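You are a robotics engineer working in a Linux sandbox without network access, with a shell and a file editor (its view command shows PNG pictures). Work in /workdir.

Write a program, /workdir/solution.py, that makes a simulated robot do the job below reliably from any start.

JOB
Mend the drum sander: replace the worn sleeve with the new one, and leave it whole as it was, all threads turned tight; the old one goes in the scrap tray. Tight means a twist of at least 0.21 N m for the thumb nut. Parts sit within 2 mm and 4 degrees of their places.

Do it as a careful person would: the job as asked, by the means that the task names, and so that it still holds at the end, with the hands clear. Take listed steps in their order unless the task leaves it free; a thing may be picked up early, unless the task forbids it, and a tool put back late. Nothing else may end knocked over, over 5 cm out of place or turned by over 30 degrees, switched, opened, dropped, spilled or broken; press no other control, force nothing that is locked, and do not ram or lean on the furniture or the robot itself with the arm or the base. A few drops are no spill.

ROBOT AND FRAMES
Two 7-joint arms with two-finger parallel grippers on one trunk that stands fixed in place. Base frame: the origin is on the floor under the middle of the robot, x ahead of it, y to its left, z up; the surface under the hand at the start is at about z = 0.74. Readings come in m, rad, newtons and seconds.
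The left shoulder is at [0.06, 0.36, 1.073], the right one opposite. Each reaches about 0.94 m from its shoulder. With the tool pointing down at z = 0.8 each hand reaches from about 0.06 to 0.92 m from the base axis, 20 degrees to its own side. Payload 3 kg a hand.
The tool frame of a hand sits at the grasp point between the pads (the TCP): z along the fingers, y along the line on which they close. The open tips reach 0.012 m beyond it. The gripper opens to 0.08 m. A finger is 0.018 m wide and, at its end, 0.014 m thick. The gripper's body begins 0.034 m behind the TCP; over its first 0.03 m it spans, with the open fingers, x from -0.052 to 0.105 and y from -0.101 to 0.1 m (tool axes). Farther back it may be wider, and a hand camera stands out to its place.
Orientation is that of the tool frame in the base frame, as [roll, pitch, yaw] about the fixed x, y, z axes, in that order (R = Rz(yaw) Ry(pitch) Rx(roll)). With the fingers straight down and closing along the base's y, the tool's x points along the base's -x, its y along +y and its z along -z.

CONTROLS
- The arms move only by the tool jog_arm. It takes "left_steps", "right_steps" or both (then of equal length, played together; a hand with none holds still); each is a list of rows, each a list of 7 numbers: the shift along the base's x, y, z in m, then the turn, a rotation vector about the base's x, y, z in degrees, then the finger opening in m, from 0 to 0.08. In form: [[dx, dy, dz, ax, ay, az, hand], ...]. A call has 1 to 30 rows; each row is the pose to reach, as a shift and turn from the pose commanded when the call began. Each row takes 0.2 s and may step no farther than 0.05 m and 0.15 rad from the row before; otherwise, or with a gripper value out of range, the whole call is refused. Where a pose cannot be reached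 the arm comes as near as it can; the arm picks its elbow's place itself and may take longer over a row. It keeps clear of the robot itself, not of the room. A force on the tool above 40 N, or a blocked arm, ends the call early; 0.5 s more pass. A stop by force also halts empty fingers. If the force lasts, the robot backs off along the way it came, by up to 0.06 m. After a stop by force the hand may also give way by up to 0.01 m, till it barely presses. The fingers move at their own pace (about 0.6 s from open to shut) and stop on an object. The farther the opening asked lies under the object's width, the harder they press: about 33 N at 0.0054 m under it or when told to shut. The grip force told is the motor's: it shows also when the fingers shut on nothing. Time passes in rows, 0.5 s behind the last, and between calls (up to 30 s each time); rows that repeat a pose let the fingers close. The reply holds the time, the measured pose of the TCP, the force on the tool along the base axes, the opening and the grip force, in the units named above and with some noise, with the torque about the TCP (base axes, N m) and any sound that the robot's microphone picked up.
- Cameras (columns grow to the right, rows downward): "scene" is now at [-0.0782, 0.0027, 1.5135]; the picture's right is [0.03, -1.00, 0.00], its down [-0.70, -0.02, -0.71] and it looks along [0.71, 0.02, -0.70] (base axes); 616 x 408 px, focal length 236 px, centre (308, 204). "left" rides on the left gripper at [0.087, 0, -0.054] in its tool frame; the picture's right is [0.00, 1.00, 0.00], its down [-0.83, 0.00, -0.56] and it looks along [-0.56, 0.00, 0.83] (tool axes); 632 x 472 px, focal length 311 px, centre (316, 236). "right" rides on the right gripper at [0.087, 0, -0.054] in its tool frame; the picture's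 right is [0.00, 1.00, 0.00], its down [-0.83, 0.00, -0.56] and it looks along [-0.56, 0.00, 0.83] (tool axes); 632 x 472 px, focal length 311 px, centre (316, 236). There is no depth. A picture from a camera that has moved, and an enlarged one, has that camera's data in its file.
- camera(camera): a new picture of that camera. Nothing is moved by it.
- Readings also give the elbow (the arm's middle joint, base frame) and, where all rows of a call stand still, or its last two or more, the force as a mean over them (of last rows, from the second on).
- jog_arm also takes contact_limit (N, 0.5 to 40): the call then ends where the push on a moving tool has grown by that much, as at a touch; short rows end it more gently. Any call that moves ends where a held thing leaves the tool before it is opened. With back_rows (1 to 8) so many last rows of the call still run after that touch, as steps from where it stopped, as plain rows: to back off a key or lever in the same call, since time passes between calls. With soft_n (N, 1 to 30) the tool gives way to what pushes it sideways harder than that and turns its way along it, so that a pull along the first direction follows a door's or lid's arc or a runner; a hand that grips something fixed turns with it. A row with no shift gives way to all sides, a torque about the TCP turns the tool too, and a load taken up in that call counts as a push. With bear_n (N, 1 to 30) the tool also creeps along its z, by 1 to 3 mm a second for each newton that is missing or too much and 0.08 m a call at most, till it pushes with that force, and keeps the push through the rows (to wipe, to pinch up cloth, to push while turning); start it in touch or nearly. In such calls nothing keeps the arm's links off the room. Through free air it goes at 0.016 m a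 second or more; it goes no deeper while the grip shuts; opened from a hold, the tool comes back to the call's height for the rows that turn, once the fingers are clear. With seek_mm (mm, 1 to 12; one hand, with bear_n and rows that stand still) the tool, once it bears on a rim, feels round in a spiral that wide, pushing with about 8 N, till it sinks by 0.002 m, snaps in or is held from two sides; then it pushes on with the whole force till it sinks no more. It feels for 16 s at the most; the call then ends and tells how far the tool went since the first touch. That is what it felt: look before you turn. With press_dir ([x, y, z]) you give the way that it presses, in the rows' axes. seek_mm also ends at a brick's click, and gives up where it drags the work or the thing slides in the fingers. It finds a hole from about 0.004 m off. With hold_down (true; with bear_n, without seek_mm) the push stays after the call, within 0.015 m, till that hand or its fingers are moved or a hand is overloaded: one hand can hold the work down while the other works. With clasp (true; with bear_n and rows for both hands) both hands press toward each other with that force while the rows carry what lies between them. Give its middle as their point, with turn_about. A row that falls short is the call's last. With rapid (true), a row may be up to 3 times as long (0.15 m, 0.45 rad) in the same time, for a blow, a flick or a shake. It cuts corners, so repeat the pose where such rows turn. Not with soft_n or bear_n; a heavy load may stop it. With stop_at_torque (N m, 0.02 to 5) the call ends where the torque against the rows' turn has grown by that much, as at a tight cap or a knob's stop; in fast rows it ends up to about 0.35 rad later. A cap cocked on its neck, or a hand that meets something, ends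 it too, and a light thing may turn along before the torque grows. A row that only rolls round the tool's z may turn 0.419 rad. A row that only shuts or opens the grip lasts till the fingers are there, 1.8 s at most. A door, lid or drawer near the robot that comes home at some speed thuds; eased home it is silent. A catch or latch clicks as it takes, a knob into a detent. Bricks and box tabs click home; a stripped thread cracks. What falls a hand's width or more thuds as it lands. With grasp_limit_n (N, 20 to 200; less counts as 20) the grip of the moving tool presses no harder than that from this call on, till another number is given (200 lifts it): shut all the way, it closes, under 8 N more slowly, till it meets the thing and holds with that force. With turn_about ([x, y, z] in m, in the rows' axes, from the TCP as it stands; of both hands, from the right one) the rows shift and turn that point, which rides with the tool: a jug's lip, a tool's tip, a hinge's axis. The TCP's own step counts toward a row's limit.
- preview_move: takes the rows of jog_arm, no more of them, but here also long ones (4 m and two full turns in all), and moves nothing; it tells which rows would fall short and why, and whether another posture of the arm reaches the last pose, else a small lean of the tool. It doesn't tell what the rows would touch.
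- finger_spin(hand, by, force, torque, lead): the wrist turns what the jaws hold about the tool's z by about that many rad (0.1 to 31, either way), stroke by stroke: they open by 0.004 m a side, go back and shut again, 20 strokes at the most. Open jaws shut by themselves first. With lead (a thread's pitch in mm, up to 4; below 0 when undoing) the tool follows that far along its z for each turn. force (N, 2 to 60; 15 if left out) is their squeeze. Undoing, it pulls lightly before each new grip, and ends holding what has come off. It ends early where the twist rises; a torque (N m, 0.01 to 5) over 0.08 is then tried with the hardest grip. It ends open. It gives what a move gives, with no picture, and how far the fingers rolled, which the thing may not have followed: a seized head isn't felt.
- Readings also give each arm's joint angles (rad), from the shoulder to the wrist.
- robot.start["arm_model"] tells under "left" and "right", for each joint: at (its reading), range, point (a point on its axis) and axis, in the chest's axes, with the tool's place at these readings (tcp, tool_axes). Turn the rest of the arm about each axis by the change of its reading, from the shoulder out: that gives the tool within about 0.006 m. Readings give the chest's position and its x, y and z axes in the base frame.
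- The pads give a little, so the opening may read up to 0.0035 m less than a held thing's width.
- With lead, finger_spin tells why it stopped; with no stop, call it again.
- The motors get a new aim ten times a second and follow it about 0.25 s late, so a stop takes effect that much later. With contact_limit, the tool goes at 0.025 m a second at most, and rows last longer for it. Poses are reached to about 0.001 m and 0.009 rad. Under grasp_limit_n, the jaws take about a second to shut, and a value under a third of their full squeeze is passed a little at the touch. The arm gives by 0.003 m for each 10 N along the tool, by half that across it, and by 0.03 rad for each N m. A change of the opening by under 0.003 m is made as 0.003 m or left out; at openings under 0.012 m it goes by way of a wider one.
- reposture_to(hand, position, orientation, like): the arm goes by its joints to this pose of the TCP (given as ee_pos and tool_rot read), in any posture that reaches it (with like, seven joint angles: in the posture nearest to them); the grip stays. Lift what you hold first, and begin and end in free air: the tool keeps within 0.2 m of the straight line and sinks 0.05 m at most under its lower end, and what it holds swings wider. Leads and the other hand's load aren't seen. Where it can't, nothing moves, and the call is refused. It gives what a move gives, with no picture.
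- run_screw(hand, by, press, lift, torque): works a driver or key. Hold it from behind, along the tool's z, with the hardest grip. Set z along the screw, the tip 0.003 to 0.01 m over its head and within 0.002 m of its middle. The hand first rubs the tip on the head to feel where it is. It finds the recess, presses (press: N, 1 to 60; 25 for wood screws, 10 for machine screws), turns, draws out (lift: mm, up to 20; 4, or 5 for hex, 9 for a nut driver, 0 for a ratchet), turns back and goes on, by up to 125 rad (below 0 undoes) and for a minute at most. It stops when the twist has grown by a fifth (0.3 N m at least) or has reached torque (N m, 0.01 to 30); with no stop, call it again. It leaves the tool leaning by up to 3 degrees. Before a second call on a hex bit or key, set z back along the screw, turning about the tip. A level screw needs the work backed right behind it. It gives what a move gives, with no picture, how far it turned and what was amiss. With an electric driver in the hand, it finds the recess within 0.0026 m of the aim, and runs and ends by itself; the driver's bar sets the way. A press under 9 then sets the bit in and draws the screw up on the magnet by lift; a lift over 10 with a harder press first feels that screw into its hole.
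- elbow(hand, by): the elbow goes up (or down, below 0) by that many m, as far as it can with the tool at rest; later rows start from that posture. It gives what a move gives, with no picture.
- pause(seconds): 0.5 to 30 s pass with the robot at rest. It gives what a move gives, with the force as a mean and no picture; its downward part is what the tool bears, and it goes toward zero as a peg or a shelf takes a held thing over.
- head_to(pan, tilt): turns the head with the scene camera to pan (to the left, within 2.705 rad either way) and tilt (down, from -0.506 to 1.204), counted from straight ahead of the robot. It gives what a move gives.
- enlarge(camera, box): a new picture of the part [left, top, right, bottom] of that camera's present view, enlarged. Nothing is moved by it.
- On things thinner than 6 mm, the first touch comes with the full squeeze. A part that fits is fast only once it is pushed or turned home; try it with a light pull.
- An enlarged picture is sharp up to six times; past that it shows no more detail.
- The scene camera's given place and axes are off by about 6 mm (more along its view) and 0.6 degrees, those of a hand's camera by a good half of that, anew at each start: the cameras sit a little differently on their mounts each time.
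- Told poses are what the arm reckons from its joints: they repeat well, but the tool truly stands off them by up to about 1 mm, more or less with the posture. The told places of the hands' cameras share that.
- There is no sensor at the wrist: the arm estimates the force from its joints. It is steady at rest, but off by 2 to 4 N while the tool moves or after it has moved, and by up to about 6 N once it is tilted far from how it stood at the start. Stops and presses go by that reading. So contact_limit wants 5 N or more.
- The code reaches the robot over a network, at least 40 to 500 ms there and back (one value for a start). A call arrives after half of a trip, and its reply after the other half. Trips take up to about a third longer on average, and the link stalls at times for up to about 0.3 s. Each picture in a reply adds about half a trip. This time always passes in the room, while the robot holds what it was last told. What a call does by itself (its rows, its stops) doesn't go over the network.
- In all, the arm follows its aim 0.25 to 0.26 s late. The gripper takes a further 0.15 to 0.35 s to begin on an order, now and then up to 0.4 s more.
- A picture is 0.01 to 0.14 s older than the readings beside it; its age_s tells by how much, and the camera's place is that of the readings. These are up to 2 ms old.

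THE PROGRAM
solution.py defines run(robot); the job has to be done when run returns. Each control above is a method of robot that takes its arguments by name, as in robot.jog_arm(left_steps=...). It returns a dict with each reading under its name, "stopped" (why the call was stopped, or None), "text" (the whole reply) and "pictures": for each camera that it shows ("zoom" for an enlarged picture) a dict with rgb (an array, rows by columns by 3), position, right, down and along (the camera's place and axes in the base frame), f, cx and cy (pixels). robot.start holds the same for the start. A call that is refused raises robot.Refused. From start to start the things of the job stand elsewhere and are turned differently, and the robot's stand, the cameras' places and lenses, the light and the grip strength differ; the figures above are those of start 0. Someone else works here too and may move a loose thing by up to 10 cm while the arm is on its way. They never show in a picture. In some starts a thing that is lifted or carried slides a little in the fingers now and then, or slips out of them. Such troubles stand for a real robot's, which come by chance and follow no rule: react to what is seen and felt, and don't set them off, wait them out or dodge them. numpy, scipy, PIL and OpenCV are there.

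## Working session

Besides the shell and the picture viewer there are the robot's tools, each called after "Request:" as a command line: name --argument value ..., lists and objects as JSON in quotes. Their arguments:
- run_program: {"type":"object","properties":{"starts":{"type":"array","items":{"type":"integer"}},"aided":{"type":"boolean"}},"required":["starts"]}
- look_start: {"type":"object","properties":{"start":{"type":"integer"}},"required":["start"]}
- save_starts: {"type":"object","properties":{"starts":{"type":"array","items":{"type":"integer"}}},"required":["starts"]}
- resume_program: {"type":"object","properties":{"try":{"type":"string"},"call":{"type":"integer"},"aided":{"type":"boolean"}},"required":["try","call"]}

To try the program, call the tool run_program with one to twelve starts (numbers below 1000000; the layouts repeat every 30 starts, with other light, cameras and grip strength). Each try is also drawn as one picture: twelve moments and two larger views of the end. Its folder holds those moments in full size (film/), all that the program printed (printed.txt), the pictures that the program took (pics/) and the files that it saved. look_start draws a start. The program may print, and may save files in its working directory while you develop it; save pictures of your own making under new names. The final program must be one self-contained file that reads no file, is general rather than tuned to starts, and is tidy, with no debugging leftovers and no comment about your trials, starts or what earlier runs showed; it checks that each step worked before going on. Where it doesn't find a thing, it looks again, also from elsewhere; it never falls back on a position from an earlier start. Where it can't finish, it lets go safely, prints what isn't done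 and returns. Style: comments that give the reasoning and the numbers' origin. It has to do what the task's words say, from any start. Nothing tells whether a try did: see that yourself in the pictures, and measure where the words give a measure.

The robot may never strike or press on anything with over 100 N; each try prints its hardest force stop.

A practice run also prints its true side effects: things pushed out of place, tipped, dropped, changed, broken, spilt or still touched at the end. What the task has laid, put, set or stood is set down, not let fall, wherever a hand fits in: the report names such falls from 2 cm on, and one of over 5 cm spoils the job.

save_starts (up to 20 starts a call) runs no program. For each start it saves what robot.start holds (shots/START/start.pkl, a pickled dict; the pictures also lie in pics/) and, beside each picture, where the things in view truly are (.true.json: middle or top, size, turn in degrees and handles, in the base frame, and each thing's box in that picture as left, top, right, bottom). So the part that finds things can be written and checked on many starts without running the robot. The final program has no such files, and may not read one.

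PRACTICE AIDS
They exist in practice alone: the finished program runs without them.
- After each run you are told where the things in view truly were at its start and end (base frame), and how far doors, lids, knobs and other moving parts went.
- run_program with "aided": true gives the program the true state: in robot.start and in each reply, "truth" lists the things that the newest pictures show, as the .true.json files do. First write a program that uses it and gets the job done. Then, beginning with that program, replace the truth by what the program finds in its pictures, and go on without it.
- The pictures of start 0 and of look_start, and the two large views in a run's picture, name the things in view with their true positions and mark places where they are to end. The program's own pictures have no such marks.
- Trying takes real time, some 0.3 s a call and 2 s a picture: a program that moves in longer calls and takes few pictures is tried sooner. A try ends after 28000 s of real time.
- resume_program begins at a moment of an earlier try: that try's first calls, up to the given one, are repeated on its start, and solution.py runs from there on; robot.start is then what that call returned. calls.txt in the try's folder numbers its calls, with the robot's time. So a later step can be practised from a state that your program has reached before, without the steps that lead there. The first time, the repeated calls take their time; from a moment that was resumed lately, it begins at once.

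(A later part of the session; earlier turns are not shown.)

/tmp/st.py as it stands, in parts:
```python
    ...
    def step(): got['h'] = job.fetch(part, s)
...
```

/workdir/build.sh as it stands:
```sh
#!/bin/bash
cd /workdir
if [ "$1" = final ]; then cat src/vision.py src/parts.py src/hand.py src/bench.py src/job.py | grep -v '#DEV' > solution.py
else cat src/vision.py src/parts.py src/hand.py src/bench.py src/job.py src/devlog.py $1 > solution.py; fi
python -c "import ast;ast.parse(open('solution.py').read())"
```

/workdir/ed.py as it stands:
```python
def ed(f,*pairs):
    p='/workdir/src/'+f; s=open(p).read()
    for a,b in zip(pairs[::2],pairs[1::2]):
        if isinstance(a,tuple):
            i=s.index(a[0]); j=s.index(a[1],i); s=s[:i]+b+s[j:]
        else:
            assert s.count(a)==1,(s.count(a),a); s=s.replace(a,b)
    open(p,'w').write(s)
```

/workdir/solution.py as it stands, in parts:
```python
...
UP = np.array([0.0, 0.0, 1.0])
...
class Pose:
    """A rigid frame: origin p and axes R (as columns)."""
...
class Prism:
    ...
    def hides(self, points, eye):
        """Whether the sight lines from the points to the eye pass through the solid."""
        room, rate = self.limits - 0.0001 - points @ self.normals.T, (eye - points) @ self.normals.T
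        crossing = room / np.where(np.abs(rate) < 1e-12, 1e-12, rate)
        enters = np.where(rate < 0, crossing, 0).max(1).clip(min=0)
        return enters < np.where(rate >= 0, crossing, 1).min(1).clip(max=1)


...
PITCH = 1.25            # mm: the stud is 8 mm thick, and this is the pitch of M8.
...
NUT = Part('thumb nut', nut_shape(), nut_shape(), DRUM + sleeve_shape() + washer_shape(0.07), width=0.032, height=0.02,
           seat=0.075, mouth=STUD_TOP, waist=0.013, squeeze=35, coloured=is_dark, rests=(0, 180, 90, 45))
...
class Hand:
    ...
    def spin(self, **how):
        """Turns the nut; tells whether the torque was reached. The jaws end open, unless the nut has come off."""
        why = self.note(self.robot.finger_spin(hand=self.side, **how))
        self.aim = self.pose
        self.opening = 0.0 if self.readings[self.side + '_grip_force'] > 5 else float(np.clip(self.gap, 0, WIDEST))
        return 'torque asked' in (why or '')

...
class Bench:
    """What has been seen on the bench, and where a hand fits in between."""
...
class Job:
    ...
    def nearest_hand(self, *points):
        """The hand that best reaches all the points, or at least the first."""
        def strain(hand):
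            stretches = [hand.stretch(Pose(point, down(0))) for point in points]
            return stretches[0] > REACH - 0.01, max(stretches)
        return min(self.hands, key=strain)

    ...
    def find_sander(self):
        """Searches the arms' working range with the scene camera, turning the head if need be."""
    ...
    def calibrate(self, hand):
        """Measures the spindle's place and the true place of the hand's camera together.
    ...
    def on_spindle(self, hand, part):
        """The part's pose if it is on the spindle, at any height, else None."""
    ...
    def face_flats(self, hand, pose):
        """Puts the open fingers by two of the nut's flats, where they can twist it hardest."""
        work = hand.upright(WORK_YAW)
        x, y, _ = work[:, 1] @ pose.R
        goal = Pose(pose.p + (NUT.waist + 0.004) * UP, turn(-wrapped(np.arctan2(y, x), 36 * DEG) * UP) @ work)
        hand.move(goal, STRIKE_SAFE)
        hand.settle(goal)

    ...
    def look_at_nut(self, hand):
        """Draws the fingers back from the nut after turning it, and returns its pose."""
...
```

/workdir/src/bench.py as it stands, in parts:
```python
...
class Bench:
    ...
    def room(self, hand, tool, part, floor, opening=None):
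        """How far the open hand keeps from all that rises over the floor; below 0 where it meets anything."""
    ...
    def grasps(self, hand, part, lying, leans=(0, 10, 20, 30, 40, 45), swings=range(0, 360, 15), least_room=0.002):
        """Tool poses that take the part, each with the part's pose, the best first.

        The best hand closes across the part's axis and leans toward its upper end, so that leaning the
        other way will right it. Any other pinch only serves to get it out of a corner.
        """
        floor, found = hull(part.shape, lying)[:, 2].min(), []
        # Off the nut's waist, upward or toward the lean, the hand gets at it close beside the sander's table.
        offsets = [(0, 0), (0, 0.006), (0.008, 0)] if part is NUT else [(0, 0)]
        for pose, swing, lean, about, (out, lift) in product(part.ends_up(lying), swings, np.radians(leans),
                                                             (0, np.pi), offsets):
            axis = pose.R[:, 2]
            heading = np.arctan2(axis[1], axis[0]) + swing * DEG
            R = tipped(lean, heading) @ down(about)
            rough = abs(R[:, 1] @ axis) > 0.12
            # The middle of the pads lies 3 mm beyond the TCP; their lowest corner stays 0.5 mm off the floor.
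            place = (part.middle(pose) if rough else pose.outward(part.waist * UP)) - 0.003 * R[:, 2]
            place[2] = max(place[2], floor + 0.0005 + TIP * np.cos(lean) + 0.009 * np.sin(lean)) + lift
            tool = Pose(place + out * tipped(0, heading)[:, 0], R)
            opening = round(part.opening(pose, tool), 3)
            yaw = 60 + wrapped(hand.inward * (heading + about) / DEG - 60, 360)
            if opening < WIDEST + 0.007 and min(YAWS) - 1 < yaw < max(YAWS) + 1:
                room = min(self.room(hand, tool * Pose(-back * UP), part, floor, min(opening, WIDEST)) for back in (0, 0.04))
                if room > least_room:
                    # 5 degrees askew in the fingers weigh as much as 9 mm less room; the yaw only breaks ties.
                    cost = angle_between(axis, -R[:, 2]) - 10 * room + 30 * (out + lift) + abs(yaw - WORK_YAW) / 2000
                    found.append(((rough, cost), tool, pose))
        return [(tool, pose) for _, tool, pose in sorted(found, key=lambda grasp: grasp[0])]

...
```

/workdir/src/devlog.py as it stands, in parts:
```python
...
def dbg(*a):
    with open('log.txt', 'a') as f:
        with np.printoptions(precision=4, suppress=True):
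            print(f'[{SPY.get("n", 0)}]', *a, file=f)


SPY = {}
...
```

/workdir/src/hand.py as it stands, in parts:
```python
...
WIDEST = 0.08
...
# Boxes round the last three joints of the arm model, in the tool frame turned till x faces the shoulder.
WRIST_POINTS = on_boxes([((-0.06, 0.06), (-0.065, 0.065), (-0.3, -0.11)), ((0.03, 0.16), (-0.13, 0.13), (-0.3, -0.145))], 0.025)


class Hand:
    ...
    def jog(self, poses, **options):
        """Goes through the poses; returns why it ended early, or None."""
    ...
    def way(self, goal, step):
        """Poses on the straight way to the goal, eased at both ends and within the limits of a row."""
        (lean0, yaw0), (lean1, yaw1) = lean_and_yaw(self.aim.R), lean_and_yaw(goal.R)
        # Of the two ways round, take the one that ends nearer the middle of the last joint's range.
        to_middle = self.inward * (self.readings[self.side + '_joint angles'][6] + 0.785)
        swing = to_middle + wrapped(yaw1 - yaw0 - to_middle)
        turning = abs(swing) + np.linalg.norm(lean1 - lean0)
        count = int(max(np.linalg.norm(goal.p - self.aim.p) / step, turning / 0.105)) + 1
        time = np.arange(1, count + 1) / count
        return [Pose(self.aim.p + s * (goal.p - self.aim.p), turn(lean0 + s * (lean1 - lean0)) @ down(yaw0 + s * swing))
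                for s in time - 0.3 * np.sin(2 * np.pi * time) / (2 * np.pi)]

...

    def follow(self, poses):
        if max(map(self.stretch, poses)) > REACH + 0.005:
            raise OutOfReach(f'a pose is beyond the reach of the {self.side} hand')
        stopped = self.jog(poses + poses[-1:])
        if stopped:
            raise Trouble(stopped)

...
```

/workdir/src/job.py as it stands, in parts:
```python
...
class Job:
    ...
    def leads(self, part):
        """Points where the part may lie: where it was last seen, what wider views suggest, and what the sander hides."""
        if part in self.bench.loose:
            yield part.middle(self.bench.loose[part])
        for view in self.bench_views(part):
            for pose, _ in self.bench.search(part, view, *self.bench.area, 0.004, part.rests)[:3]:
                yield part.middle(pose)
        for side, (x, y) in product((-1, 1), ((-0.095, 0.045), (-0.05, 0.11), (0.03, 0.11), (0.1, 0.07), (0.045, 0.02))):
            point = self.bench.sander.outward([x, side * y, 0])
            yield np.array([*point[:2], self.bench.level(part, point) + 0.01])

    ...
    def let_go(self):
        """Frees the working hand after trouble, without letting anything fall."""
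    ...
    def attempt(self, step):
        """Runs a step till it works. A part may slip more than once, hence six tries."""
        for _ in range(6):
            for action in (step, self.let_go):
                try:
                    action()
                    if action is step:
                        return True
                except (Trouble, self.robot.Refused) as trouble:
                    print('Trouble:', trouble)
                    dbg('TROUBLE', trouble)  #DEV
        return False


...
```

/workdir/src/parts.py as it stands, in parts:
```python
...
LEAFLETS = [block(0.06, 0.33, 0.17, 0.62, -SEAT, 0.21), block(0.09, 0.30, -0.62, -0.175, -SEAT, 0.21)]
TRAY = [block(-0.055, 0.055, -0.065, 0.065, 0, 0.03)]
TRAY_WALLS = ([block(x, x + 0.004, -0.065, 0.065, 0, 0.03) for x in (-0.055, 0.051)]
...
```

```bash
cd /workdir && python - <<'E'
from ed import ed
ed('hand.py','''(-0.3, -0.11)), ((0.03, 0.16)''','''(-0.3, -0.11)),
                         ((0.03, 0.16)''',
'''        # Of the two ways round, take the one that ends nearer the middle of the last joint's range.
''','''        # Of the two ways round, take the one that ends nearer the middle of the last joint's range, at -0.785.
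''',
'''        return self.jog(poses + poses[-1:])''' if False else '''    def follow(self, poses):
''','''    def follow(self, poses):
        """Goes through free air and comes to rest; any stop on the way is trouble."""
''')
ed('bench.py','''                room = min(self.room(hand, tool * Pose(-back * UP), part, floor, min(opening, WIDEST)) for back in (0, 0.04))
''','''                room = min(self.room(hand, tool * Pose(-back * UP), part, floor, min(opening, WIDEST))
                           for back in (0, 0.04))
''')
ed('parts.py','''TRAY = [''','''# Places in the sander's frame, the same on its other side, that its table and drum hide from afar.
HIDING_PLACES = ((-0.095, 0.045), (-0.05, 0.11), (0.03, 0.11), (0.1, 0.07), (0.045, 0.02))
TRAY = [''')
ed('job.py','''"""Points where the part may lie: where it was last seen, what wider views suggest, and what the sander hides."""''',
'''"""Points where the part may lie: its last place, what wider views suggest, and what the sander hides."""''',
'((-0.095, 0.045), (-0.05, 0.11), (0.03, 0.11), (0.1, 0.07), (0.045, 0.02))','HIDING_PLACES',
('        for _ in range(6):\n            for action in','\n\ndef run'),
'''        troubles = (Trouble, self.robot.Refused, ValueError, cv2.error)    # The last two: a fit has degenerated.
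        for _ in range(6):
            try:
                step()
                return True
            except troubles as trouble:
                print('Trouble:', trouble)
                dbg('TROUBLE', repr(trouble))  #DEV
            try:
                self.let_go()
            except troubles as trouble:
                print('Trouble in letting go:', trouble)
                dbg('TROUBLE', repr(trouble))  #DEV
        return False
''')
E
./build.sh final; awk 'length>120' solution.py; sed -n '/def pick_up/,/goal, pose = choice/p' solution.py; tail -36 solution.py
```

```text
    def pick_up(self, part, lying, bound_for):
        """Takes a part that lies about, and lifts it; returns the hand that has it."""
        def failures(grasp):
            return sum(grasp[0].is_near(tool, 0.01, 20 * DEG) for tool in self.failed_grasps)
        first = self.nearest_hand(lying.p, bound_for)
        for hand in sorted(self.hands, key=lambda hand: hand is not first):
            choice = self.first_in_reach(hand, sorted(self.bench.grasps(hand, part, lying), key=failures))
            if choice:
                break
        else:
            raise Trouble(f'no hand gets at the {part.name}')
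        goal, pose = choice
        raise Trouble('the thumb nut does not come down tight')

    def stand_clear(self):
        self.make_way_for(None)

    def attempt(self, step):
        """Runs a step till it works. A part may slip more than once, hence six tries."""
        troubles = (Trouble, self.robot.Refused, ValueError, cv2.error)    # The last two: a fit has degenerated.
        for _ in range(6):
            try:
                step()
                return True
            except troubles as trouble:
                print('Trouble:', trouble)
            try:
                self.let_go()
            except troubles as trouble:
                print('Trouble in letting go:', trouble)
        return False


def run(robot):
    job = Job(robot)
    steps = [('find the sander', job.survey),
             ('take off the thumb nut', lambda: job.lay_aside(NUT)),
             ('take off the washer', lambda: job.lay_aside(WASHER)),
             ('put the worn sleeve in the scrap tray', job.scrap_worn),
             ('put on the new sleeve', lambda: job.seat(NEW)),
             ('put on the washer', lambda: job.seat(WASHER)),
             ('screw the thumb nut tight', job.screw_on_nut),
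             ('take the hands clear', job.stand_clear)]
    for number, (_, step) in enumerate(steps):
        if not job.attempt(step):
            print('Not done:', '; '.join(name for name, _ in steps[number:]))
            return
    print('Done: the new sleeve is on, the thumb nut is tight, and the worn sleeve is in the scrap tray.')
```

Request:
run_program --starts '[218,219,220,221,222,223,224,225,226,227,228,229]'

```text
start 218: the program ran to its end; ended at 814 s after 262 calls; force stops 0; side effects: none; picture: runs/043_start218/film.png
truly, at the start (base frame, m): new sleeve middle [0.627, -0.199, 0.775], turned -141.0 degrees; clamp washer middle [0.7, -0.055, 0.868], turned -90.0 degrees; thumb nut middle [0.7, -0.055, 0.881], turned -90.0 degrees; worn sleeve middle [0.7, -0.055, 0.831], turned -90.0 degrees; scrap tray top [0.67, 0.215, 0.744], turned -90.0 degrees; scrap tray middle [0.67, 0.215, 0.755], turned -90.0 degrees; drum sander middle [0.727, -0.055, 0.813], turned -90.0 degrees; sander leaflet middle [0.907, 0.338, 0.873], turned -88.0 degrees
truly, at the end (base frame, m): new sleeve middle [0.7, -0.055, 0.831], turned -146.0 degrees; clamp washer middle [0.7, -0.055, 0.868], turned -59.0 degrees; thumb nut middle [0.7, -0.055, 0.881], turned -108.0 degrees; worn sleeve middle [0.67, 0.215, 0.779], turned -60.0 degrees; scrap tray top [0.67, 0.215, 0.744], turned -90.0 degrees; scrap tray middle [0.67, 0.215, 0.755], turned -90.0 degrees
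truly, parts that move: white mailer tuck flap turns from 90 (shut) to 0 (open) degrees: -0 at the start, -0 to -0 on the way, -0 at the end; white mailer lid turns from 90 (shut) to 0 (open) degrees: -0 at the start, -0 to -0 on the way, -0 at the end; white mailer left lid wing turns from 90 (shut) to 0 (open) degrees: 0 at the start, 0 to 0 on the way, 0 at the end; white mailer right lid wing turns from 90 (shut) to 0 (open) degrees: 0 at the start, 0 to 0 on the way, 0 at the end; white mailer back wall turns from 90 (shut) to 0 (open) degrees: -0 at the start, -0 to -0 on the way, -0 at the end; white mailer left back ear turns from 90 (shut) to 0 (open) degrees: 0 at the start, 0 to 0 on the way, 0 at the end; white mailer right back ear turns from 90 (shut) to 0 (open) degrees: 0 at the start, 0 to 0 on the way, 0 at the end
Trouble: the new sleeve is no longer where it was
Done: the new sleeve is on, the thumb nut is tight, and the worn sleeve is in the scrap tray.

start 219: the program ran to its end; ended at 829 s after 238 calls; force stops 0; side effects: none; picture: runs/043_start219/film.png
truly, at the start (base frame, m): new sleeve middle [0.532, -0.209, 0.775], turned -63.0 degrees; clamp washer middle [0.7, -0.005, 0.868], turned -90.0 degrees; thumb nut middle [0.7, -0.005, 0.881], turned -90.0 degrees; worn sleeve middle [0.7, -0.005, 0.831], turned -90.0 degrees; scrap tray top [0.67, 0.265, 0.744], turned -90.0 degrees; scrap tray middle [0.67, 0.265, 0.755], turned -90.0 degrees; sander leaflet middle [0.854, 0.389, 0.873], turned -93.0 degrees; drum sander middle [0.727, -0.005, 0.813], turned -90.0 degrees
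truly, at the end (base frame, m): new sleeve middle [0.699, -0.005, 0.831], turned -65.0 degrees; clamp washer middle [0.7, -0.004, 0.868], turned -91.0 degrees; thumb nut middle [0.699, -0.005, 0.881], turned -142.0 degrees; worn sleeve middle [0.672, 0.266, 0.779], turned -60.0 degrees; scrap tray top [0.67, 0.265, 0.744], turned -90.0 degrees; scrap tray middle [0.67, 0.265, 0.755], turned -90.0 degrees
truly, parts that move: white mailer tuck flap turns from 90 (shut) to 0 (open) degrees: -0 at the start, -0 to -0 on the way, -0 at the end; white mailer lid turns from 90 (shut) to 0 (open) degrees: -0 at the start, -0 to -0 on the way, -0 at the end; white mailer left lid wing turns from 90 (shut) to 0 (open) degrees: 0 at the start, 0 to 0 on the way, 0 at the end; white mailer right lid wing turns from 90 (shut) to 0 (open) degrees: 0 at the start, 0 to 0 on the way, 0 at the end; white mailer back wall turns from 90 (shut) to 0 (open) degrees: -0 at the start, -0 to -0 on the way, -0 at the end; white mailer left back ear turns from 90 (shut) to 0 (open) degrees: 0 at the start, 0 to 0 on the way, 0 at the end; white mailer right back ear turns from 90 (shut) to 0 (open) degrees: 0 at the start, 0 to 0 on the way, 0 at the end
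Done: the new sleeve is on, the thumb nut is tight, and the worn sleeve is in the scrap tray.

start 220: the program ran to its end; ended at 809 s after 249 calls; force stops 0; side effects: none; picture: runs/043_start220/film.png
truly, at the start (base frame, m): new sleeve middle [0.685, -0.17, 0.775], turned 104.0 degrees; clamp washer middle [0.7, -0.005, 0.868], turned -90.0 degrees; thumb nut middle [0.7, -0.005, 0.881], turned -90.0 degrees; worn sleeve middle [0.7, -0.005, 0.831], turned -90.0 degrees; scrap tray top [0.67, 0.265, 0.744], turned -90.0 degrees; scrap tray middle [0.67, 0.265, 0.755], turned -90.0 degrees; mailer leaflet middle [0.883, -0.395, 0.873], turned 90.0 degrees; drum sander middle [0.727, -0.005, 0.813], turned -90.0 degrees
truly, at the end (base frame, m): new sleeve middle [0.699, -0.005, 0.831], turned 30.0 degrees; clamp washer middle [0.7, -0.005, 0.868], turned -104.0 degrees; thumb nut middle [0.699, -0.005, 0.881], turned 171.0 degrees; worn sleeve middle [0.671, 0.265, 0.779], turned -60.0 degrees; scrap tray top [0.67, 0.265, 0.744], turned -90.0 degrees; scrap tray middle [0.67, 0.265, 0.755], turned -90.0 degrees
truly, parts that move: white mailer tuck flap turns from 90 (shut) to 0 (open) degrees: -0 at the start, -0 to -0 on the way, -0 at the end; white mailer lid turns from 90 (shut) to 0 (open) degrees: -0 at the start, -0 to -0 on the way, -0 at the end; white mailer left lid wing turns from 90 (shut) to 0 (open) degrees: 0 at the start, 0 to 0 on the way, 0 at the end; white mailer right lid wing turns from 90 (shut) to 0 (open) degrees: 0 at the start, 0 to 0 on the way, 0 at the end; white mailer back wall turns from 90 (shut) to 0 (open) degrees: -0 at the start, -0 to -0 on the way, -0 at the end; white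 mailer left back ear turns from 90 (shut) to 0 (open) degrees: 0 at the start, 0 to 0 on the way, 0 at the end; white mailer right back ear turns from 90 (shut) to 0 (open) degrees: 0 at the start, 0 to 0 on the way, 0 at the end
Done: the new sleeve is on, the thumb nut is tight, and the worn sleeve is in the scrap tray.

start 221: the program ran to its end; ended at 871 s after 255 calls; force stops 0; side effects: none; picture: runs/043_start221/film.png
truly, at the start (base frame, m): new sleeve middle [0.623, -0.246, 0.775], turned 64.0 degrees; clamp washer middle [0.7, -0.055, 0.868], turned -90.0 degrees; thumb nut middle [0.7, -0.055, 0.881], turned -90.0 degrees; worn sleeve middle [0.7, -0.055, 0.831], turned -90.0 degrees; scrap tray top [0.67, 0.215, 0.744], turned -90.0 degrees; scrap tray middle [0.67, 0.215, 0.755], turned -90.0 degrees; sander leaflet middle [0.85, 0.337, 0.873], turned -92.0 degrees; mailer leaflet middle [0.883, -0.445, 0.873], turned 90.0 degrees; drum sander middle [0.727, -0.055, 0.813], turned -90.0 degrees
truly, at the end (base frame, m): new sleeve middle [0.699, -0.055, 0.831], turned 61.0 degrees; clamp washer middle [0.7, -0.055, 0.868], turned -96.0 degrees; thumb nut middle [0.699, -0.055, 0.881], turned -108.0 degrees; worn sleeve middle [0.67, 0.214, 0.779], turned -60.0 degrees; scrap tray top [0.67, 0.215, 0.744], turned -90.0 degrees; scrap tray middle [0.67, 0.215, 0.755], turned -90.0 degrees
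truly, parts that move: white mailer tuck flap turns from 90 (shut) to 0 (open) degrees: -0 at the start, -0 to -0 on the way, -0 at the end; white mailer lid turns from 90 (shut) to 0 (open) degrees: -0 at the start, -0 to -0 on the way, -0 at the end; white mailer left lid wing turns from 90 (shut) to 0 (open) degrees: 0 at the start, 0 to 0 on the way, 0 at the end; white mailer right lid wing turns from 90 (shut) to 0 (open) degrees: 0 at the start, 0 to 0 on the way, 0 at the end; white mailer back wall turns from 90 (shut) to 0 (open) degrees: -0 at the start, -0 to -0 on the way, -0 at the end; white mailer left back ear turns from 90 (shut) to 0 (open) degrees: 0 at the start, 0 to 0 on the way, 0 at the end; white mailer right back ear turns from 90 (shut) to 0 (open) degrees: 0 at the start, 0 to 0 on the way, 0 at the end
Done: the new sleeve is on, the thumb nut is tight, and the worn sleeve is in the scrap tray.

start 222: the program ran to its end; ended at 791 s after 245 calls; force stops 0; side effects: none; picture: runs/043_start222/film.png
truly, at the start (base frame, m): new sleeve middle [0.56, -0.088, 0.775], turned 134.0 degrees; clamp washer middle [0.7, -0.005, 0.868], turned -90.0 degrees; thumb nut middle [0.7, -0.005, 0.881], turned -90.0 degrees; worn sleeve middle [0.7, -0.005, 0.831], turned -90.0 degrees; scrap tray top [0.67, 0.265, 0.744], turned -90.0 degrees; drum sander middle [0.727, -0.005, 0.813], turned -90.0 degrees; scrap tray middle [0.67, 0.265, 0.755], turned -90.0 degrees; mailer leaflet middle [0.883, -0.395, 0.873], turned 90.0 degrees
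truly, at the end (base frame, m): new sleeve middle [0.699, -0.005, 0.831], turned 149.0 degrees; clamp washer middle [0.7, -0.004, 0.868], turned -90.0 degrees; thumb nut middle [0.699, -0.005, 0.881], turned -167.0 degrees; worn sleeve middle [0.671, 0.267, 0.779], turned -60.0 degrees; scrap tray top [0.67, 0.265, 0.744], turned -90.0 degrees; scrap tray middle [0.67, 0.265, 0.755], turned -90.0 degrees
truly, parts that move: white mailer tuck flap turns from 90 (shut) to 0 (open) degrees: -0 at the start, -0 to -0 on the way, -0 at the end; white mailer lid turns from 90 (shut) to 0 (open) degrees: -0 at the start, -0 to -0 on the way, -0 at the end; white mailer left lid wing turns from 90 (shut) to 0 (open) degrees: 0 at the start, 0 to 0 on the way, 0 at the end; white mailer right lid wing turns from 90 (shut) to 0 (open) degrees: 0 at the start, 0 to 0 on the way, 0 at the end; white mailer back wall turns from 90 (shut) to 0 (open) degrees: -0 at the start, -0 to -0 on the way, -0 at the end; white mailer left back ear turns from 90 (shut) to 0 (open) degrees: 0 at the start, 0 to 0 on the way, 0 at the end; white mailer right back ear turns from 90 (shut) to 0 (open) degrees: 0 at the start, 0 to 0 on the way, 0 at the end
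Done: the new sleeve is on, the thumb nut is tight, and the worn sleeve is in the scrap tray.

start 223: the program ran to its end; ended at 804 s after 257 calls; force stops 0; side effects: none; picture: runs/043_start223/film.png
truly, at the start (base frame, m): new sleeve middle [0.641, -0.239, 0.775], turned 168.0 degrees; clamp washer middle [0.7, -0.055, 0.868], turned -90.0 degrees; thumb nut middle [0.7, -0.055, 0.881], turned -90.0 degrees; worn sleeve middle [0.7, -0.055, 0.831], turned -90.0 degrees; scrap tray top [0.67, 0.215, 0.744], turned -90.0 degrees; drum sander middle [0.727, -0.055, 0.813], turned -90.0 degrees; scrap tray middle [0.67, 0.215, 0.755], turned -90.0 degrees
truly, at the end (base frame, m): new sleeve middle [0.699, -0.054, 0.831], turned 172.0 degrees; clamp washer middle [0.7, -0.055, 0.868], turned -69.0 degrees; thumb nut middle [0.699, -0.055, 0.881], turned -88.0 degrees; worn sleeve middle [0.66, 0.215, 0.779], turned -60.0 degrees; scrap tray top [0.67, 0.215, 0.744], turned -90.0 degrees; scrap tray middle [0.67, 0.215, 0.755], turned -90.0 degrees
truly, parts that move: white mailer tuck flap turns from 90 (shut) to 0 (open) degrees: -0 at the start, -0 to -0 on the way, -0 at the end; white mailer lid turns from 90 (shut) to 0 (open) degrees: -0 at the start, -0 to -0 on the way, -0 at the end; white mailer left lid wing turns from 90 (shut) to 0 (open) degrees: 0 at the start, 0 to 0 on the way, 0 at the end; white mailer right lid wing turns from 90 (shut) to 0 (open) degrees: 0 at the start, 0 to 0 on the way, 0 at the end; white mailer back wall turns from 90 (shut) to 0 (open) degrees: -0 at the start, -0 to -0 on the way, -0 at the end; white mailer left back ear turns from 90 (shut) to 0 (open) degrees: 0 at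 the start, 0 to 0 on the way, 0 at the end; white mailer right back ear turns from 90 (shut) to 0 (open) degrees: 0 at the start, 0 to 0 on the way, 0 at the end
Trouble: the clamp washer is no longer where it was
Done: the new sleeve is on, the thumb nut is tight, and the worn sleeve is in the scrap tray.

start 224: the program ran to its end; ended at 875 s after 252 calls; force stops 0; side effects: none; picture: runs/043_start224/film.png
truly, at the start (base frame, m): new sleeve middle [0.568, -0.266, 0.775], turned -27.0 degrees; clamp washer middle [0.7, -0.055, 0.868], turned -90.0 degrees; thumb nut middle [0.7, -0.055, 0.881], turned -90.0 degrees; worn sleeve middle [0.7, -0.055, 0.831], turned -90.0 degrees; scrap tray top [0.67, 0.215, 0.744], turned -90.0 degrees; scrap tray middle [0.67, 0.215, 0.755], turned -90.0 degrees; sander leaflet middle [0.889, 0.325, 0.873], turned -79.0 degrees; drum sander middle [0.727, -0.055, 0.813], turned -90.0 degrees
truly, at the end (base frame, m): new sleeve middle [0.698, -0.055, 0.831], turned -27.0 degrees; clamp washer middle [0.699, -0.055, 0.868], turned -161.0 degrees; thumb nut middle [0.699, -0.055, 0.881], turned 152.0 degrees; worn sleeve middle [0.671, 0.215, 0.779], turned -45.0 degrees; scrap tray top [0.67, 0.215, 0.744], turned -90.0 degrees; scrap tray middle [0.67, 0.215, 0.755], turned -90.0 degrees
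truly, parts that move: white mailer tuck flap turns from 90 (shut) to 0 (open) degrees: -0 at the start, -0 to -0 on the way, -0 at the end; white mailer lid turns from 90 (shut) to 0 (open) degrees: -0 at the start, -0 to -0 on the way, -0 at the end; white mailer left lid wing turns from 90 (shut) to 0 (open) degrees: 0 at the start, 0 to 0 on the way, 0 at the end; white mailer right lid wing turns from 90 (shut) to 0 (open) degrees: 0 at the start, 0 to 0 on the way, 0 at the end; white mailer back wall turns from 90 (shut) to 0 (open) degrees: -0 at the start, -0 to -0 on the way, -0 at the end; white mailer left back ear turns from 90 (shut) to 0 (open) degrees: 0 at the start, 0 to 0 on the way, 0 at the end; white mailer right back ear turns from 90 (shut) to 0 (open) degrees: 0 at the start, 0 to 0 on the way, 0 at the end
Done: the new sleeve is on, the thumb nut is tight, and the worn sleeve is in the scrap tray.

start 225: the program ran to its end; ended at 784 s after 234 calls; force stops 0; side effects: none; picture: runs/043_start225/film.png
truly, at the start (base frame, m): new sleeve middle [0.48, -0.158, 0.775], turned -105.0 degrees; clamp washer middle [0.65, -0.005, 0.868], turned -90.0 degrees; thumb nut middle [0.65, -0.005, 0.881], turned -90.0 degrees; worn sleeve middle [0.65, -0.005, 0.831], turned -90.0 degrees; scrap tray top [0.62, 0.265, 0.744], turned -90.0 degrees; scrap tray middle [0.62, 0.265, 0.755], turned -90.0 degrees; sander leaflet middle [0.843, 0.379, 0.873], turned -88.0 degrees
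truly, at the end (base frame, m): new sleeve middle [0.649, -0.005, 0.831], turned -101.0 degrees; clamp washer middle [0.649, -0.005, 0.868], turned -93.0 degrees; thumb nut middle [0.65, -0.005, 0.881], turned -132.0 degrees; worn sleeve middle [0.621, 0.265, 0.779], turned -60.0 degrees; scrap tray top [0.62, 0.265, 0.744], turned -90.0 degrees; scrap tray middle [0.62, 0.265, 0.755], turned -90.0 degrees
truly, parts that move: white mailer tuck flap turns from 90 (shut) to 0 (open) degrees: -0 at the start, -0 to -0 on the way, -0 at the end; white mailer lid turns from 90 (shut) to 0 (open) degrees: -0 at the start, -0 to -0 on the way, -0 at the end; white mailer left lid wing turns from 90 (shut) to 0 (open) degrees: 0 at the start, 0 to 0 on the way, 0 at the end; white mailer right lid wing turns from 90 (shut) to 0 (open) degrees: 0 at the start, 0 to 0 on the way, 0 at the end; white mailer back wall turns from 90 (shut) to 0 (open) degrees: -0 at the start, -0 to -0 on the way, -0 at the end; white mailer left back ear turns from 90 (shut) to 0 (open) degrees: 0 at the start, 0 to 0 on the way, 0 at the end; white mailer right back ear turns from 90 (shut) to 0 (open) degrees: 0 at the start, 0 to 0 on the way, 0 at the end
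Done: the new sleeve is on, the thumb nut is tight, and the worn sleeve is in the scrap tray.

start 226: the program ran to its end; ended at 982 s after 311 calls; force stops 0; side effects: none; picture: runs/043_start226/film.png
truly, at the start (base frame, m): new sleeve middle [0.629, -0.305, 0.775], turned -34.0 degrees; clamp washer middle [0.7, -0.055, 0.868], turned -90.0 degrees; thumb nut middle [0.7, -0.055, 0.881], turned -90.0 degrees; worn sleeve middle [0.7, -0.055, 0.831], turned -90.0 degrees; scrap tray top [0.67, 0.215, 0.744], turned -90.0 degrees; scrap tray middle [0.67, 0.215, 0.755], turned -90.0 degrees; drum sander middle [0.727, -0.055, 0.813], turned -90.0 degrees; sander leaflet middle [0.884, 0.329, 0.873], turned -82.0 degrees; mailer leaflet middle [0.883, -0.445, 0.873], turned 90.0 degrees; white mailer tuck flap middle [0.897, -0.025, 0.741], turned to -0.0 degrees (shut 90.0, open 0.0)
truly, at the end (base frame, m): new sleeve middle [0.699, -0.055, 0.831], turned -39.0 degrees; clamp washer middle [0.699, -0.055, 0.868], turned -59.0 degrees; thumb nut middle [0.7, -0.055, 0.881], turned 127.0 degrees; worn sleeve middle [0.671, 0.215, 0.779], turned -60.0 degrees; scrap tray top [0.67, 0.215, 0.744], turned -90.0 degrees; scrap tray middle [0.67, 0.215, 0.755], turned -90.0 degrees
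truly, parts that move: white mailer tuck flap turns from 90 (shut) to 0 (open) degrees: -0 at the start, -0 to -0 on the way, -0 at the end; white mailer lid turns from 90 (shut) to 0 (open) degrees: -0 at the start, -0 to -0 on the way, -0 at the end; white mailer left lid wing turns from 90 (shut) to 0 (open) degrees: 0 at the start, 0 to 0 on the way, 0 at the end; white mailer right lid wing turns from 90 (shut) to 0 (open) degrees: 0 at the start, 0 to 0 on the way, 0 at the end; white mailer back wall turns from 90 (shut) to 0 (open) degrees: -0 at the start, -0 to -0 on the way, -0 at the end; white mailer left back ear turns from 90 (shut) to 0 (open) degrees: 0 at the start, 0 to 0 on the way, 0 at the end; white mailer right back ear turns from 90 (shut) to 0 (open) degrees: 0 at the start, 0 to 0 on the way, 0 at the end
Trouble: stopped in row 11 (right hand): the held thing left the tool; the commanded pose is now the measured one
Done: the new sleeve is on, the thumb nut is tight, and the worn sleeve is in the scrap tray.

start 227: the program ran to its end; ended at 770 s after 233 calls; force stops 0; side effects: none; picture: runs/043_start227/film.png
truly, at the start (base frame, m): new sleeve middle [0.622, -0.312, 0.775], turned 127.0 degrees; clamp washer middle [0.7, -0.055, 0.868], turned -90.0 degrees; thumb nut middle [0.7, -0.055, 0.881], turned -90.0 degrees; worn sleeve middle [0.7, -0.055, 0.831], turned -90.0 degrees; scrap tray top [0.67, 0.215, 0.744], turned -90.0 degrees; scrap tray middle [0.67, 0.215, 0.755], turned -90.0 degrees; sander leaflet middle [0.915, 0.335, 0.873], turned -95.0 degrees; mailer leaflet middle [0.883, -0.445, 0.873], turned 90.0 degrees
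truly, at the end (base frame, m): new sleeve middle [0.7, -0.055, 0.831], turned 126.0 degrees; clamp washer middle [0.7, -0.054, 0.868], turned -42.0 degrees; thumb nut middle [0.7, -0.055, 0.881], turned -115.0 degrees; worn sleeve middle [0.67, 0.215, 0.779], turned -60.0 degrees; scrap tray top [0.67, 0.215, 0.744], turned -90.0 degrees; scrap tray middle [0.67, 0.215, 0.755], turned -90.0 degrees
truly, parts that move: white mailer tuck flap turns from 90 (shut) to 0 (open) degrees: -0 at the start, -0 to -0 on the way, -0 at the end; white mailer lid turns from 90 (shut) to 0 (open) degrees: -0 at the start, -0 to -0 on the way, -0 at the end; white mailer left lid wing turns from 90 (shut) to 0 (open) degrees: 0 at the start, 0 to 0 on the way, 0 at the end; white mailer right lid wing turns from 90 (shut) to 0 (open) degrees: 0 at the start, 0 to 0 on the way, 0 at the end; white mailer back wall turns from 90 (shut) to 0 (open) degrees: -0 at the start, -0 to -0 on the way, -0 at the end; white mailer left back ear turns from 90 (shut) to 0 (open) degrees: 0 at the start, 0 to 0 on the way, 0 at the end; white mailer right back ear turns from 90 (shut) to 0 (open) degrees: 0 at the start, 0 to 0 on the way, 0 at the end
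Done: the new sleeve is on, the thumb nut is tight, and the worn sleeve is in the scrap tray.

start 228: the program ran to its end; ended at 779 s after 222 calls; force stops 0; side effects: none; picture: runs/043_start228/film.png
truly, at the start (base frame, m): new sleeve middle [0.527, -0.024, 0.775], turned 73.0 degrees; clamp washer middle [0.7, 0.045, 0.868], turned -90.0 degrees; thumb nut middle [0.7, 0.045, 0.881], turned -90.0 degrees; worn sleeve middle [0.7, 0.045, 0.831], turned -90.0 degrees; scrap tray top [0.67, 0.315, 0.744], turned -90.0 degrees; scrap tray middle [0.67, 0.315, 0.755], turned -90.0 degrees; drum sander middle [0.727, 0.045, 0.813], turned -90.0 degrees
truly, at the end (base frame, m): new sleeve middle [0.7, 0.045, 0.831], turned 73.0 degrees; clamp washer middle [0.699, 0.045, 0.868], turned -91.0 degrees; thumb nut middle [0.699, 0.045, 0.881], turned -81.0 degrees; worn sleeve middle [0.671, 0.316, 0.779], turned -60.0 degrees; scrap tray top [0.67, 0.315, 0.744], turned -90.0 degrees; scrap tray middle [0.67, 0.315, 0.755], turned -90.0 degrees
truly, parts that move: white mailer tuck flap turns from 90 (shut) to 0 (open) degrees: -0 at the start, -0 to -0 on the way, -0 at the end; white mailer lid turns from 90 (shut) to 0 (open) degrees: -0 at the start, -0 to -0 on the way, -0 at the end; white mailer left lid wing turns from 90 (shut) to 0 (open) degrees: 0 at the start, 0 to 0 on the way, 0 at the end; white mailer right lid wing turns from 90 (shut) to 0 (open) degrees: 0 at the start, 0 to 0 on the way, 0 at the end; white mailer back wall turns from 90 (shut) to 0 (open) degrees: -0 at the start, -0 to -0 on the way, -0 at the end; white mailer left back ear turns from 90 (shut) to 0 (open) degrees: 0 at the start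, 0 to 0 on the way, 0 at the end; white mailer right back ear turns from 90 (shut) to 0 (open) degrees: 0 at the start, 0 to 0 on the way, 0 at the end
Done: the new sleeve is on, the thumb nut is tight, and the worn sleeve is in the scrap tray.

start 229: the program ran to its end; ended at 837 s after 257 calls; force stops 0; side effects: none; picture: runs/043_start229/film.png
truly, at the start (base frame, m): new sleeve middle [0.673, -0.246, 0.775], turned 110.0 degrees; clamp washer middle [0.65, -0.055, 0.868], turned -90.0 degrees; thumb nut middle [0.65, -0.055, 0.881], turned -90.0 degrees; worn sleeve middle [0.65, -0.055, 0.831], turned -90.0 degrees; scrap tray top [0.62, 0.215, 0.744], turned -90.0 degrees; scrap tray middle [0.62, 0.215, 0.755], turned -90.0 degrees; sander leaflet middle [0.822, 0.341, 0.873], turned -93.0 degrees; drum sander middle [0.677, -0.055, 0.813], turned -90.0 degrees
truly, at the end (base frame, m): new sleeve middle [0.649, -0.054, 0.831], turned 159.0 degrees; clamp washer middle [0.649, -0.054, 0.868], turned -86.0 degrees; thumb nut middle [0.649, -0.055, 0.881], turned -171.0 degrees; worn sleeve middle [0.621, 0.216, 0.779], turned -44.0 degrees; scrap tray top [0.62, 0.215, 0.744], turned -90.0 degrees; scrap tray middle [0.62, 0.215, 0.755], turned -90.0 degrees
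truly, parts that move: white mailer tuck flap turns from 90 (shut) to 0 (open) degrees: -0 at the start, -0 to -0 on the way, -0 at the end; white mailer lid turns from 90 (shut) to 0 (open) degrees: -0 at the start, -0 to -0 on the way, -0 at the end; white mailer left lid wing turns from 90 (shut) to 0 (open) degrees: 0 at the start, 0 to 0 on the way, 0 at the end; white mailer right lid wing turns from 90 (shut) to 0 (open) degrees: 0 at the start, 0 to 0 on the way, 0 at the end; white mailer back wall turns from 90 (shut) to 0 (open) degrees: -0 at the start, -0 to -0 on the way, -0 at the end; white mailer left back ear turns from 90 (shut) to 0 (open) degrees: 0 at the start, 0 to 0 on the way, 0 at the end; white mailer right back ear turns from 90 (shut) to 0 (open) degrees: 0 at the start, 0 to 0 on the way, 0 at the end; white mailer left inner wall turns from 90 (shut) to 0 (open) degrees: 0 at the start, 0 to 0 on the way, 0 at the end
Done: the new sleeve is on, the thumb nut is tight, and the worn sleeve is in the scrap tray.
```

```bash
cd /workdir && cp solution.py final_043.py && cat > x_tq2.py <<'E'
def resumed(job, steps):
    SPY['step'] = 'x'
    job.bench = Bench(job.find_sander())
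    hand = job.nearest_hand(job.bench.sander.p)
    job.calibrate(hand)
    pose = job.on_spindle(hand, NUT)
    def seq(tqs):
        nonlocal pose
        out = [SPY[NUT.name]['yaw']]
        for tq in tqs:
            job.face_flats(hand, pose); why = hand.spin(by=3.2, force=20, lead=PITCH, torque=tq); pose = job.look_at_nut(hand)
            out.append((tq, 'T' if why else '-', SPY[NUT.name]['yaw']))
        print(out)
    seq((0.21, 0.28))
    job.face_flats(hand, pose); hand.spin(by=-2.4, force=60, lead=-PITCH); pose = job.look_at_nut(hand)
    seq((0.1, 0.15, 0.21, 0.28, 0.35))
    return []
E
./build.sh x_tq2.py
```

```text
(no output)
```

Request:
resume_program --try "runs/043_start228" --call 222 --aided true

```text
start 228: the program ran to its end; ended at 994 s after 69 calls; force stops 0; side effects: none; picture: runs/044_start228/film.png
truly, at the start (base frame, m): new sleeve middle [0.527, -0.024, 0.775], turned 73.0 degrees; clamp washer middle [0.7, 0.045, 0.868], turned -90.0 degrees; thumb nut middle [0.7, 0.045, 0.881], turned -90.0 degrees; worn sleeve middle [0.7, 0.045, 0.831], turned -90.0 degrees; scrap tray top [0.67, 0.315, 0.744], turned -90.0 degrees; scrap tray middle [0.67, 0.315, 0.755], turned -90.0 degrees; drum sander middle [0.727, 0.045, 0.813], turned -90.0 degrees
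truly, at the end (base frame, m): new sleeve middle [0.7, 0.045, 0.831], turned 73.0 degrees; clamp washer middle [0.699, 0.045, 0.868], turned -92.0 degrees; thumb nut middle [0.699, 0.045, 0.881], turned -85.0 degrees; worn sleeve middle [0.671, 0.316, 0.779], turned -60.0 degrees; scrap tray top [0.67, 0.315, 0.744], turned -90.0 degrees; drum sander middle [0.726, 0.045, 0.813], turned -90.0 degrees; white mailer tuck flap middle [0.897, 0.075, 0.741], turned to -0.0 degrees (shut 90.0, open 0.0); scrap tray middle [0.67, 0.315, 0.755], turned -90.0 degrees; white mailer lid middle [0.978, 0.075, 0.741], turned to -0.0 degrees (shut 90.0, open 0.0); white mailer left lid wing middle [0.976, -0.028, 0.741], turned to 0.0 degrees (shut 90.0, open 0.0); white mailer right lid wing middle [0.976, 0.178, 0.741], turned to 0.0 degrees (shut 90.0, open 0.0); white mailer back wall middle [1.062, 0.075, 0.741], turned to -0.0 degrees (shut 90.0, open 0.0); white mailer left back ear middle [1.064, -0.039, 0.741], turned to 0.0 degrees (shut 90.0, open 0.0); white mailer right back ear middle [1.064, 0.189, 0.741], turned to 0.0 degrees (shut 90.0, open 0.0); mailer leaflet middle [0.883, -0.345, 0.873], turned 90.0 degrees
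truly, parts that move: white mailer tuck flap turns from 90 (shut) to 0 (open) degrees: -0 at the start, -0 to -0 on the way, -0 at the end; white mailer lid turns from 90 (shut) to 0 (open) degrees: -0 at the start, -0 to -0 on the way, -0 at the end; white mailer left lid wing turns from 90 (shut) to 0 (open) degrees: 0 at the start, 0 to 0 on the way, 0 at the end; white mailer right lid wing turns from 90 (shut) to 0 (open) degrees: 0 at the start, 0 to 0 on the way, 0 at the end; white mailer back wall turns from 90 (shut) to 0 (open) degrees: -0 at the start, -0 to -0 on the way, -0 at the end; white mailer left back ear turns from 90 (shut) to 0 (open) degrees: 0 at the start, 0 to 0 on the way, 0 at the end; white mailer right back ear turns from 90 (shut) to 0 (open) degrees: 0 at the start, 0 to 0 on the way, 0 at the end
[-81.0, (0.21, 'T', -85.0), (0.28, 'T', -86.0)]
[39.0, (0.1, 'T', -11.0), (0.15, 'T', -30.0), (0.21, 'T', -46.0), (0.28, 'T', -76.0), (0.35, 'T', -85.0)]
Done: the new sleeve is on, the thumb nut is tight, and the worn sleeve is in the scrap tray.
```

Request:
resume_program --try "runs/043_start223" --call 257 --aided true

```text
start 223: the program ran to its end; ended at 1020 s after 76 calls; force stops 0; side effects: none; picture: runs/045_start223/film.png
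truly, at the start (base frame, m): new sleeve middle [0.641, -0.239, 0.775], turned 168.0 degrees; clamp washer middle [0.7, -0.055, 0.868], turned -90.0 degrees; thumb nut middle [0.7, -0.055, 0.881], turned -90.0 degrees; worn sleeve middle [0.7, -0.055, 0.831], turned -90.0 degrees; scrap tray top [0.67, 0.215, 0.744], turned -90.0 degrees; drum sander middle [0.727, -0.055, 0.813], turned -90.0 degrees; scrap tray middle [0.67, 0.215, 0.755], turned -90.0 degrees
truly, at the end (base frame, m): new sleeve middle [0.699, -0.055, 0.831], turned 172.0 degrees; clamp washer middle [0.7, -0.055, 0.868], turned -68.0 degrees; thumb nut middle [0.699, -0.055, 0.881], turned -77.0 degrees; worn sleeve middle [0.66, 0.215, 0.779], turned -60.0 degrees; scrap tray top [0.67, 0.215, 0.744], turned -90.0 degrees; drum sander middle [0.726, -0.055, 0.813], turned -90.0 degrees; white mailer tuck flap middle [0.897, -0.025, 0.741], turned to -0.0 degrees (shut 90.0, open 0.0); scrap tray middle [0.67, 0.215, 0.755], turned -90.0 degrees; white mailer lid middle [0.978, -0.025, 0.741], turned to -0.0 degrees (shut 90.0, open 0.0); white mailer left lid wing middle [0.976, -0.127, 0.741], turned to 0.0 degrees (shut 90.0, open 0.0); white mailer right lid wing middle [0.976, 0.078, 0.741], turned to 0.0 degrees (shut 90.0, open 0.0); white mailer back wall middle [1.062, -0.025, 0.741], turned to -0.0 degrees (shut 90.0, open 0.0); white mailer left back ear middle [1.064, -0.139, 0.741], turned to 0.0 degrees (shut 90.0, open 0.0); white mailer right back ear middle [1.064, 0.09, 0.741], turned to 0.0 degrees (shut 90.0, open 0.0); sander leaflet middle [0.894, 0.325, 0.873], turned -83.0 degrees; mailer leaflet middle [0.883, -0.445, 0.873], turned 90.0 degrees
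truly, parts that move: white mailer tuck flap turns from 90 (shut) to 0 (open) degrees: -0 at the start, -0 to -0 on the way, -0 at the end; white mailer lid turns from 90 (shut) to 0 (open) degrees: -0 at the start, -0 to -0 on the way, -0 at the end; white mailer left lid wing turns from 90 (shut) to 0 (open) degrees: 0 at the start, 0 to 0 on the way, 0 at the end; white mailer right lid wing turns from 90 (shut) to 0 (open) degrees: 0 at the start, 0 to 0 on the way, 0 at the end; white mailer back wall turns from 90 (shut) to 0 (open) degrees: -0 at the start, -0 to -0 on the way, -0 at the end; white mailer left back ear turns from 90 (shut) to 0 (open) degrees: 0 at the start, 0 to 0 on the way, 0 at the end; white mailer right back ear turns from 90 (shut) to 0 (open) degrees: 0 at the start, 0 to 0 on the way, 0 at the end
[-88.0, (0.21, 'T', -91.0), (0.28, 'T', -93.0)]
[57.0, (0.1, 'T', -9.0), (0.15, 'T', -33.0), (0.21, 'T', -49.0), (0.28, 'T', -67.0), (0.35, 'T', -77.0)]
Done: the new sleeve is on, the thumb nut is tight, and the worn sleeve is in the scrap tray.
```

```bash
cd /workdir && ./build.sh final && cmp solution.py final_043.py && echo "final build restored"
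```

```text
final build restored
```

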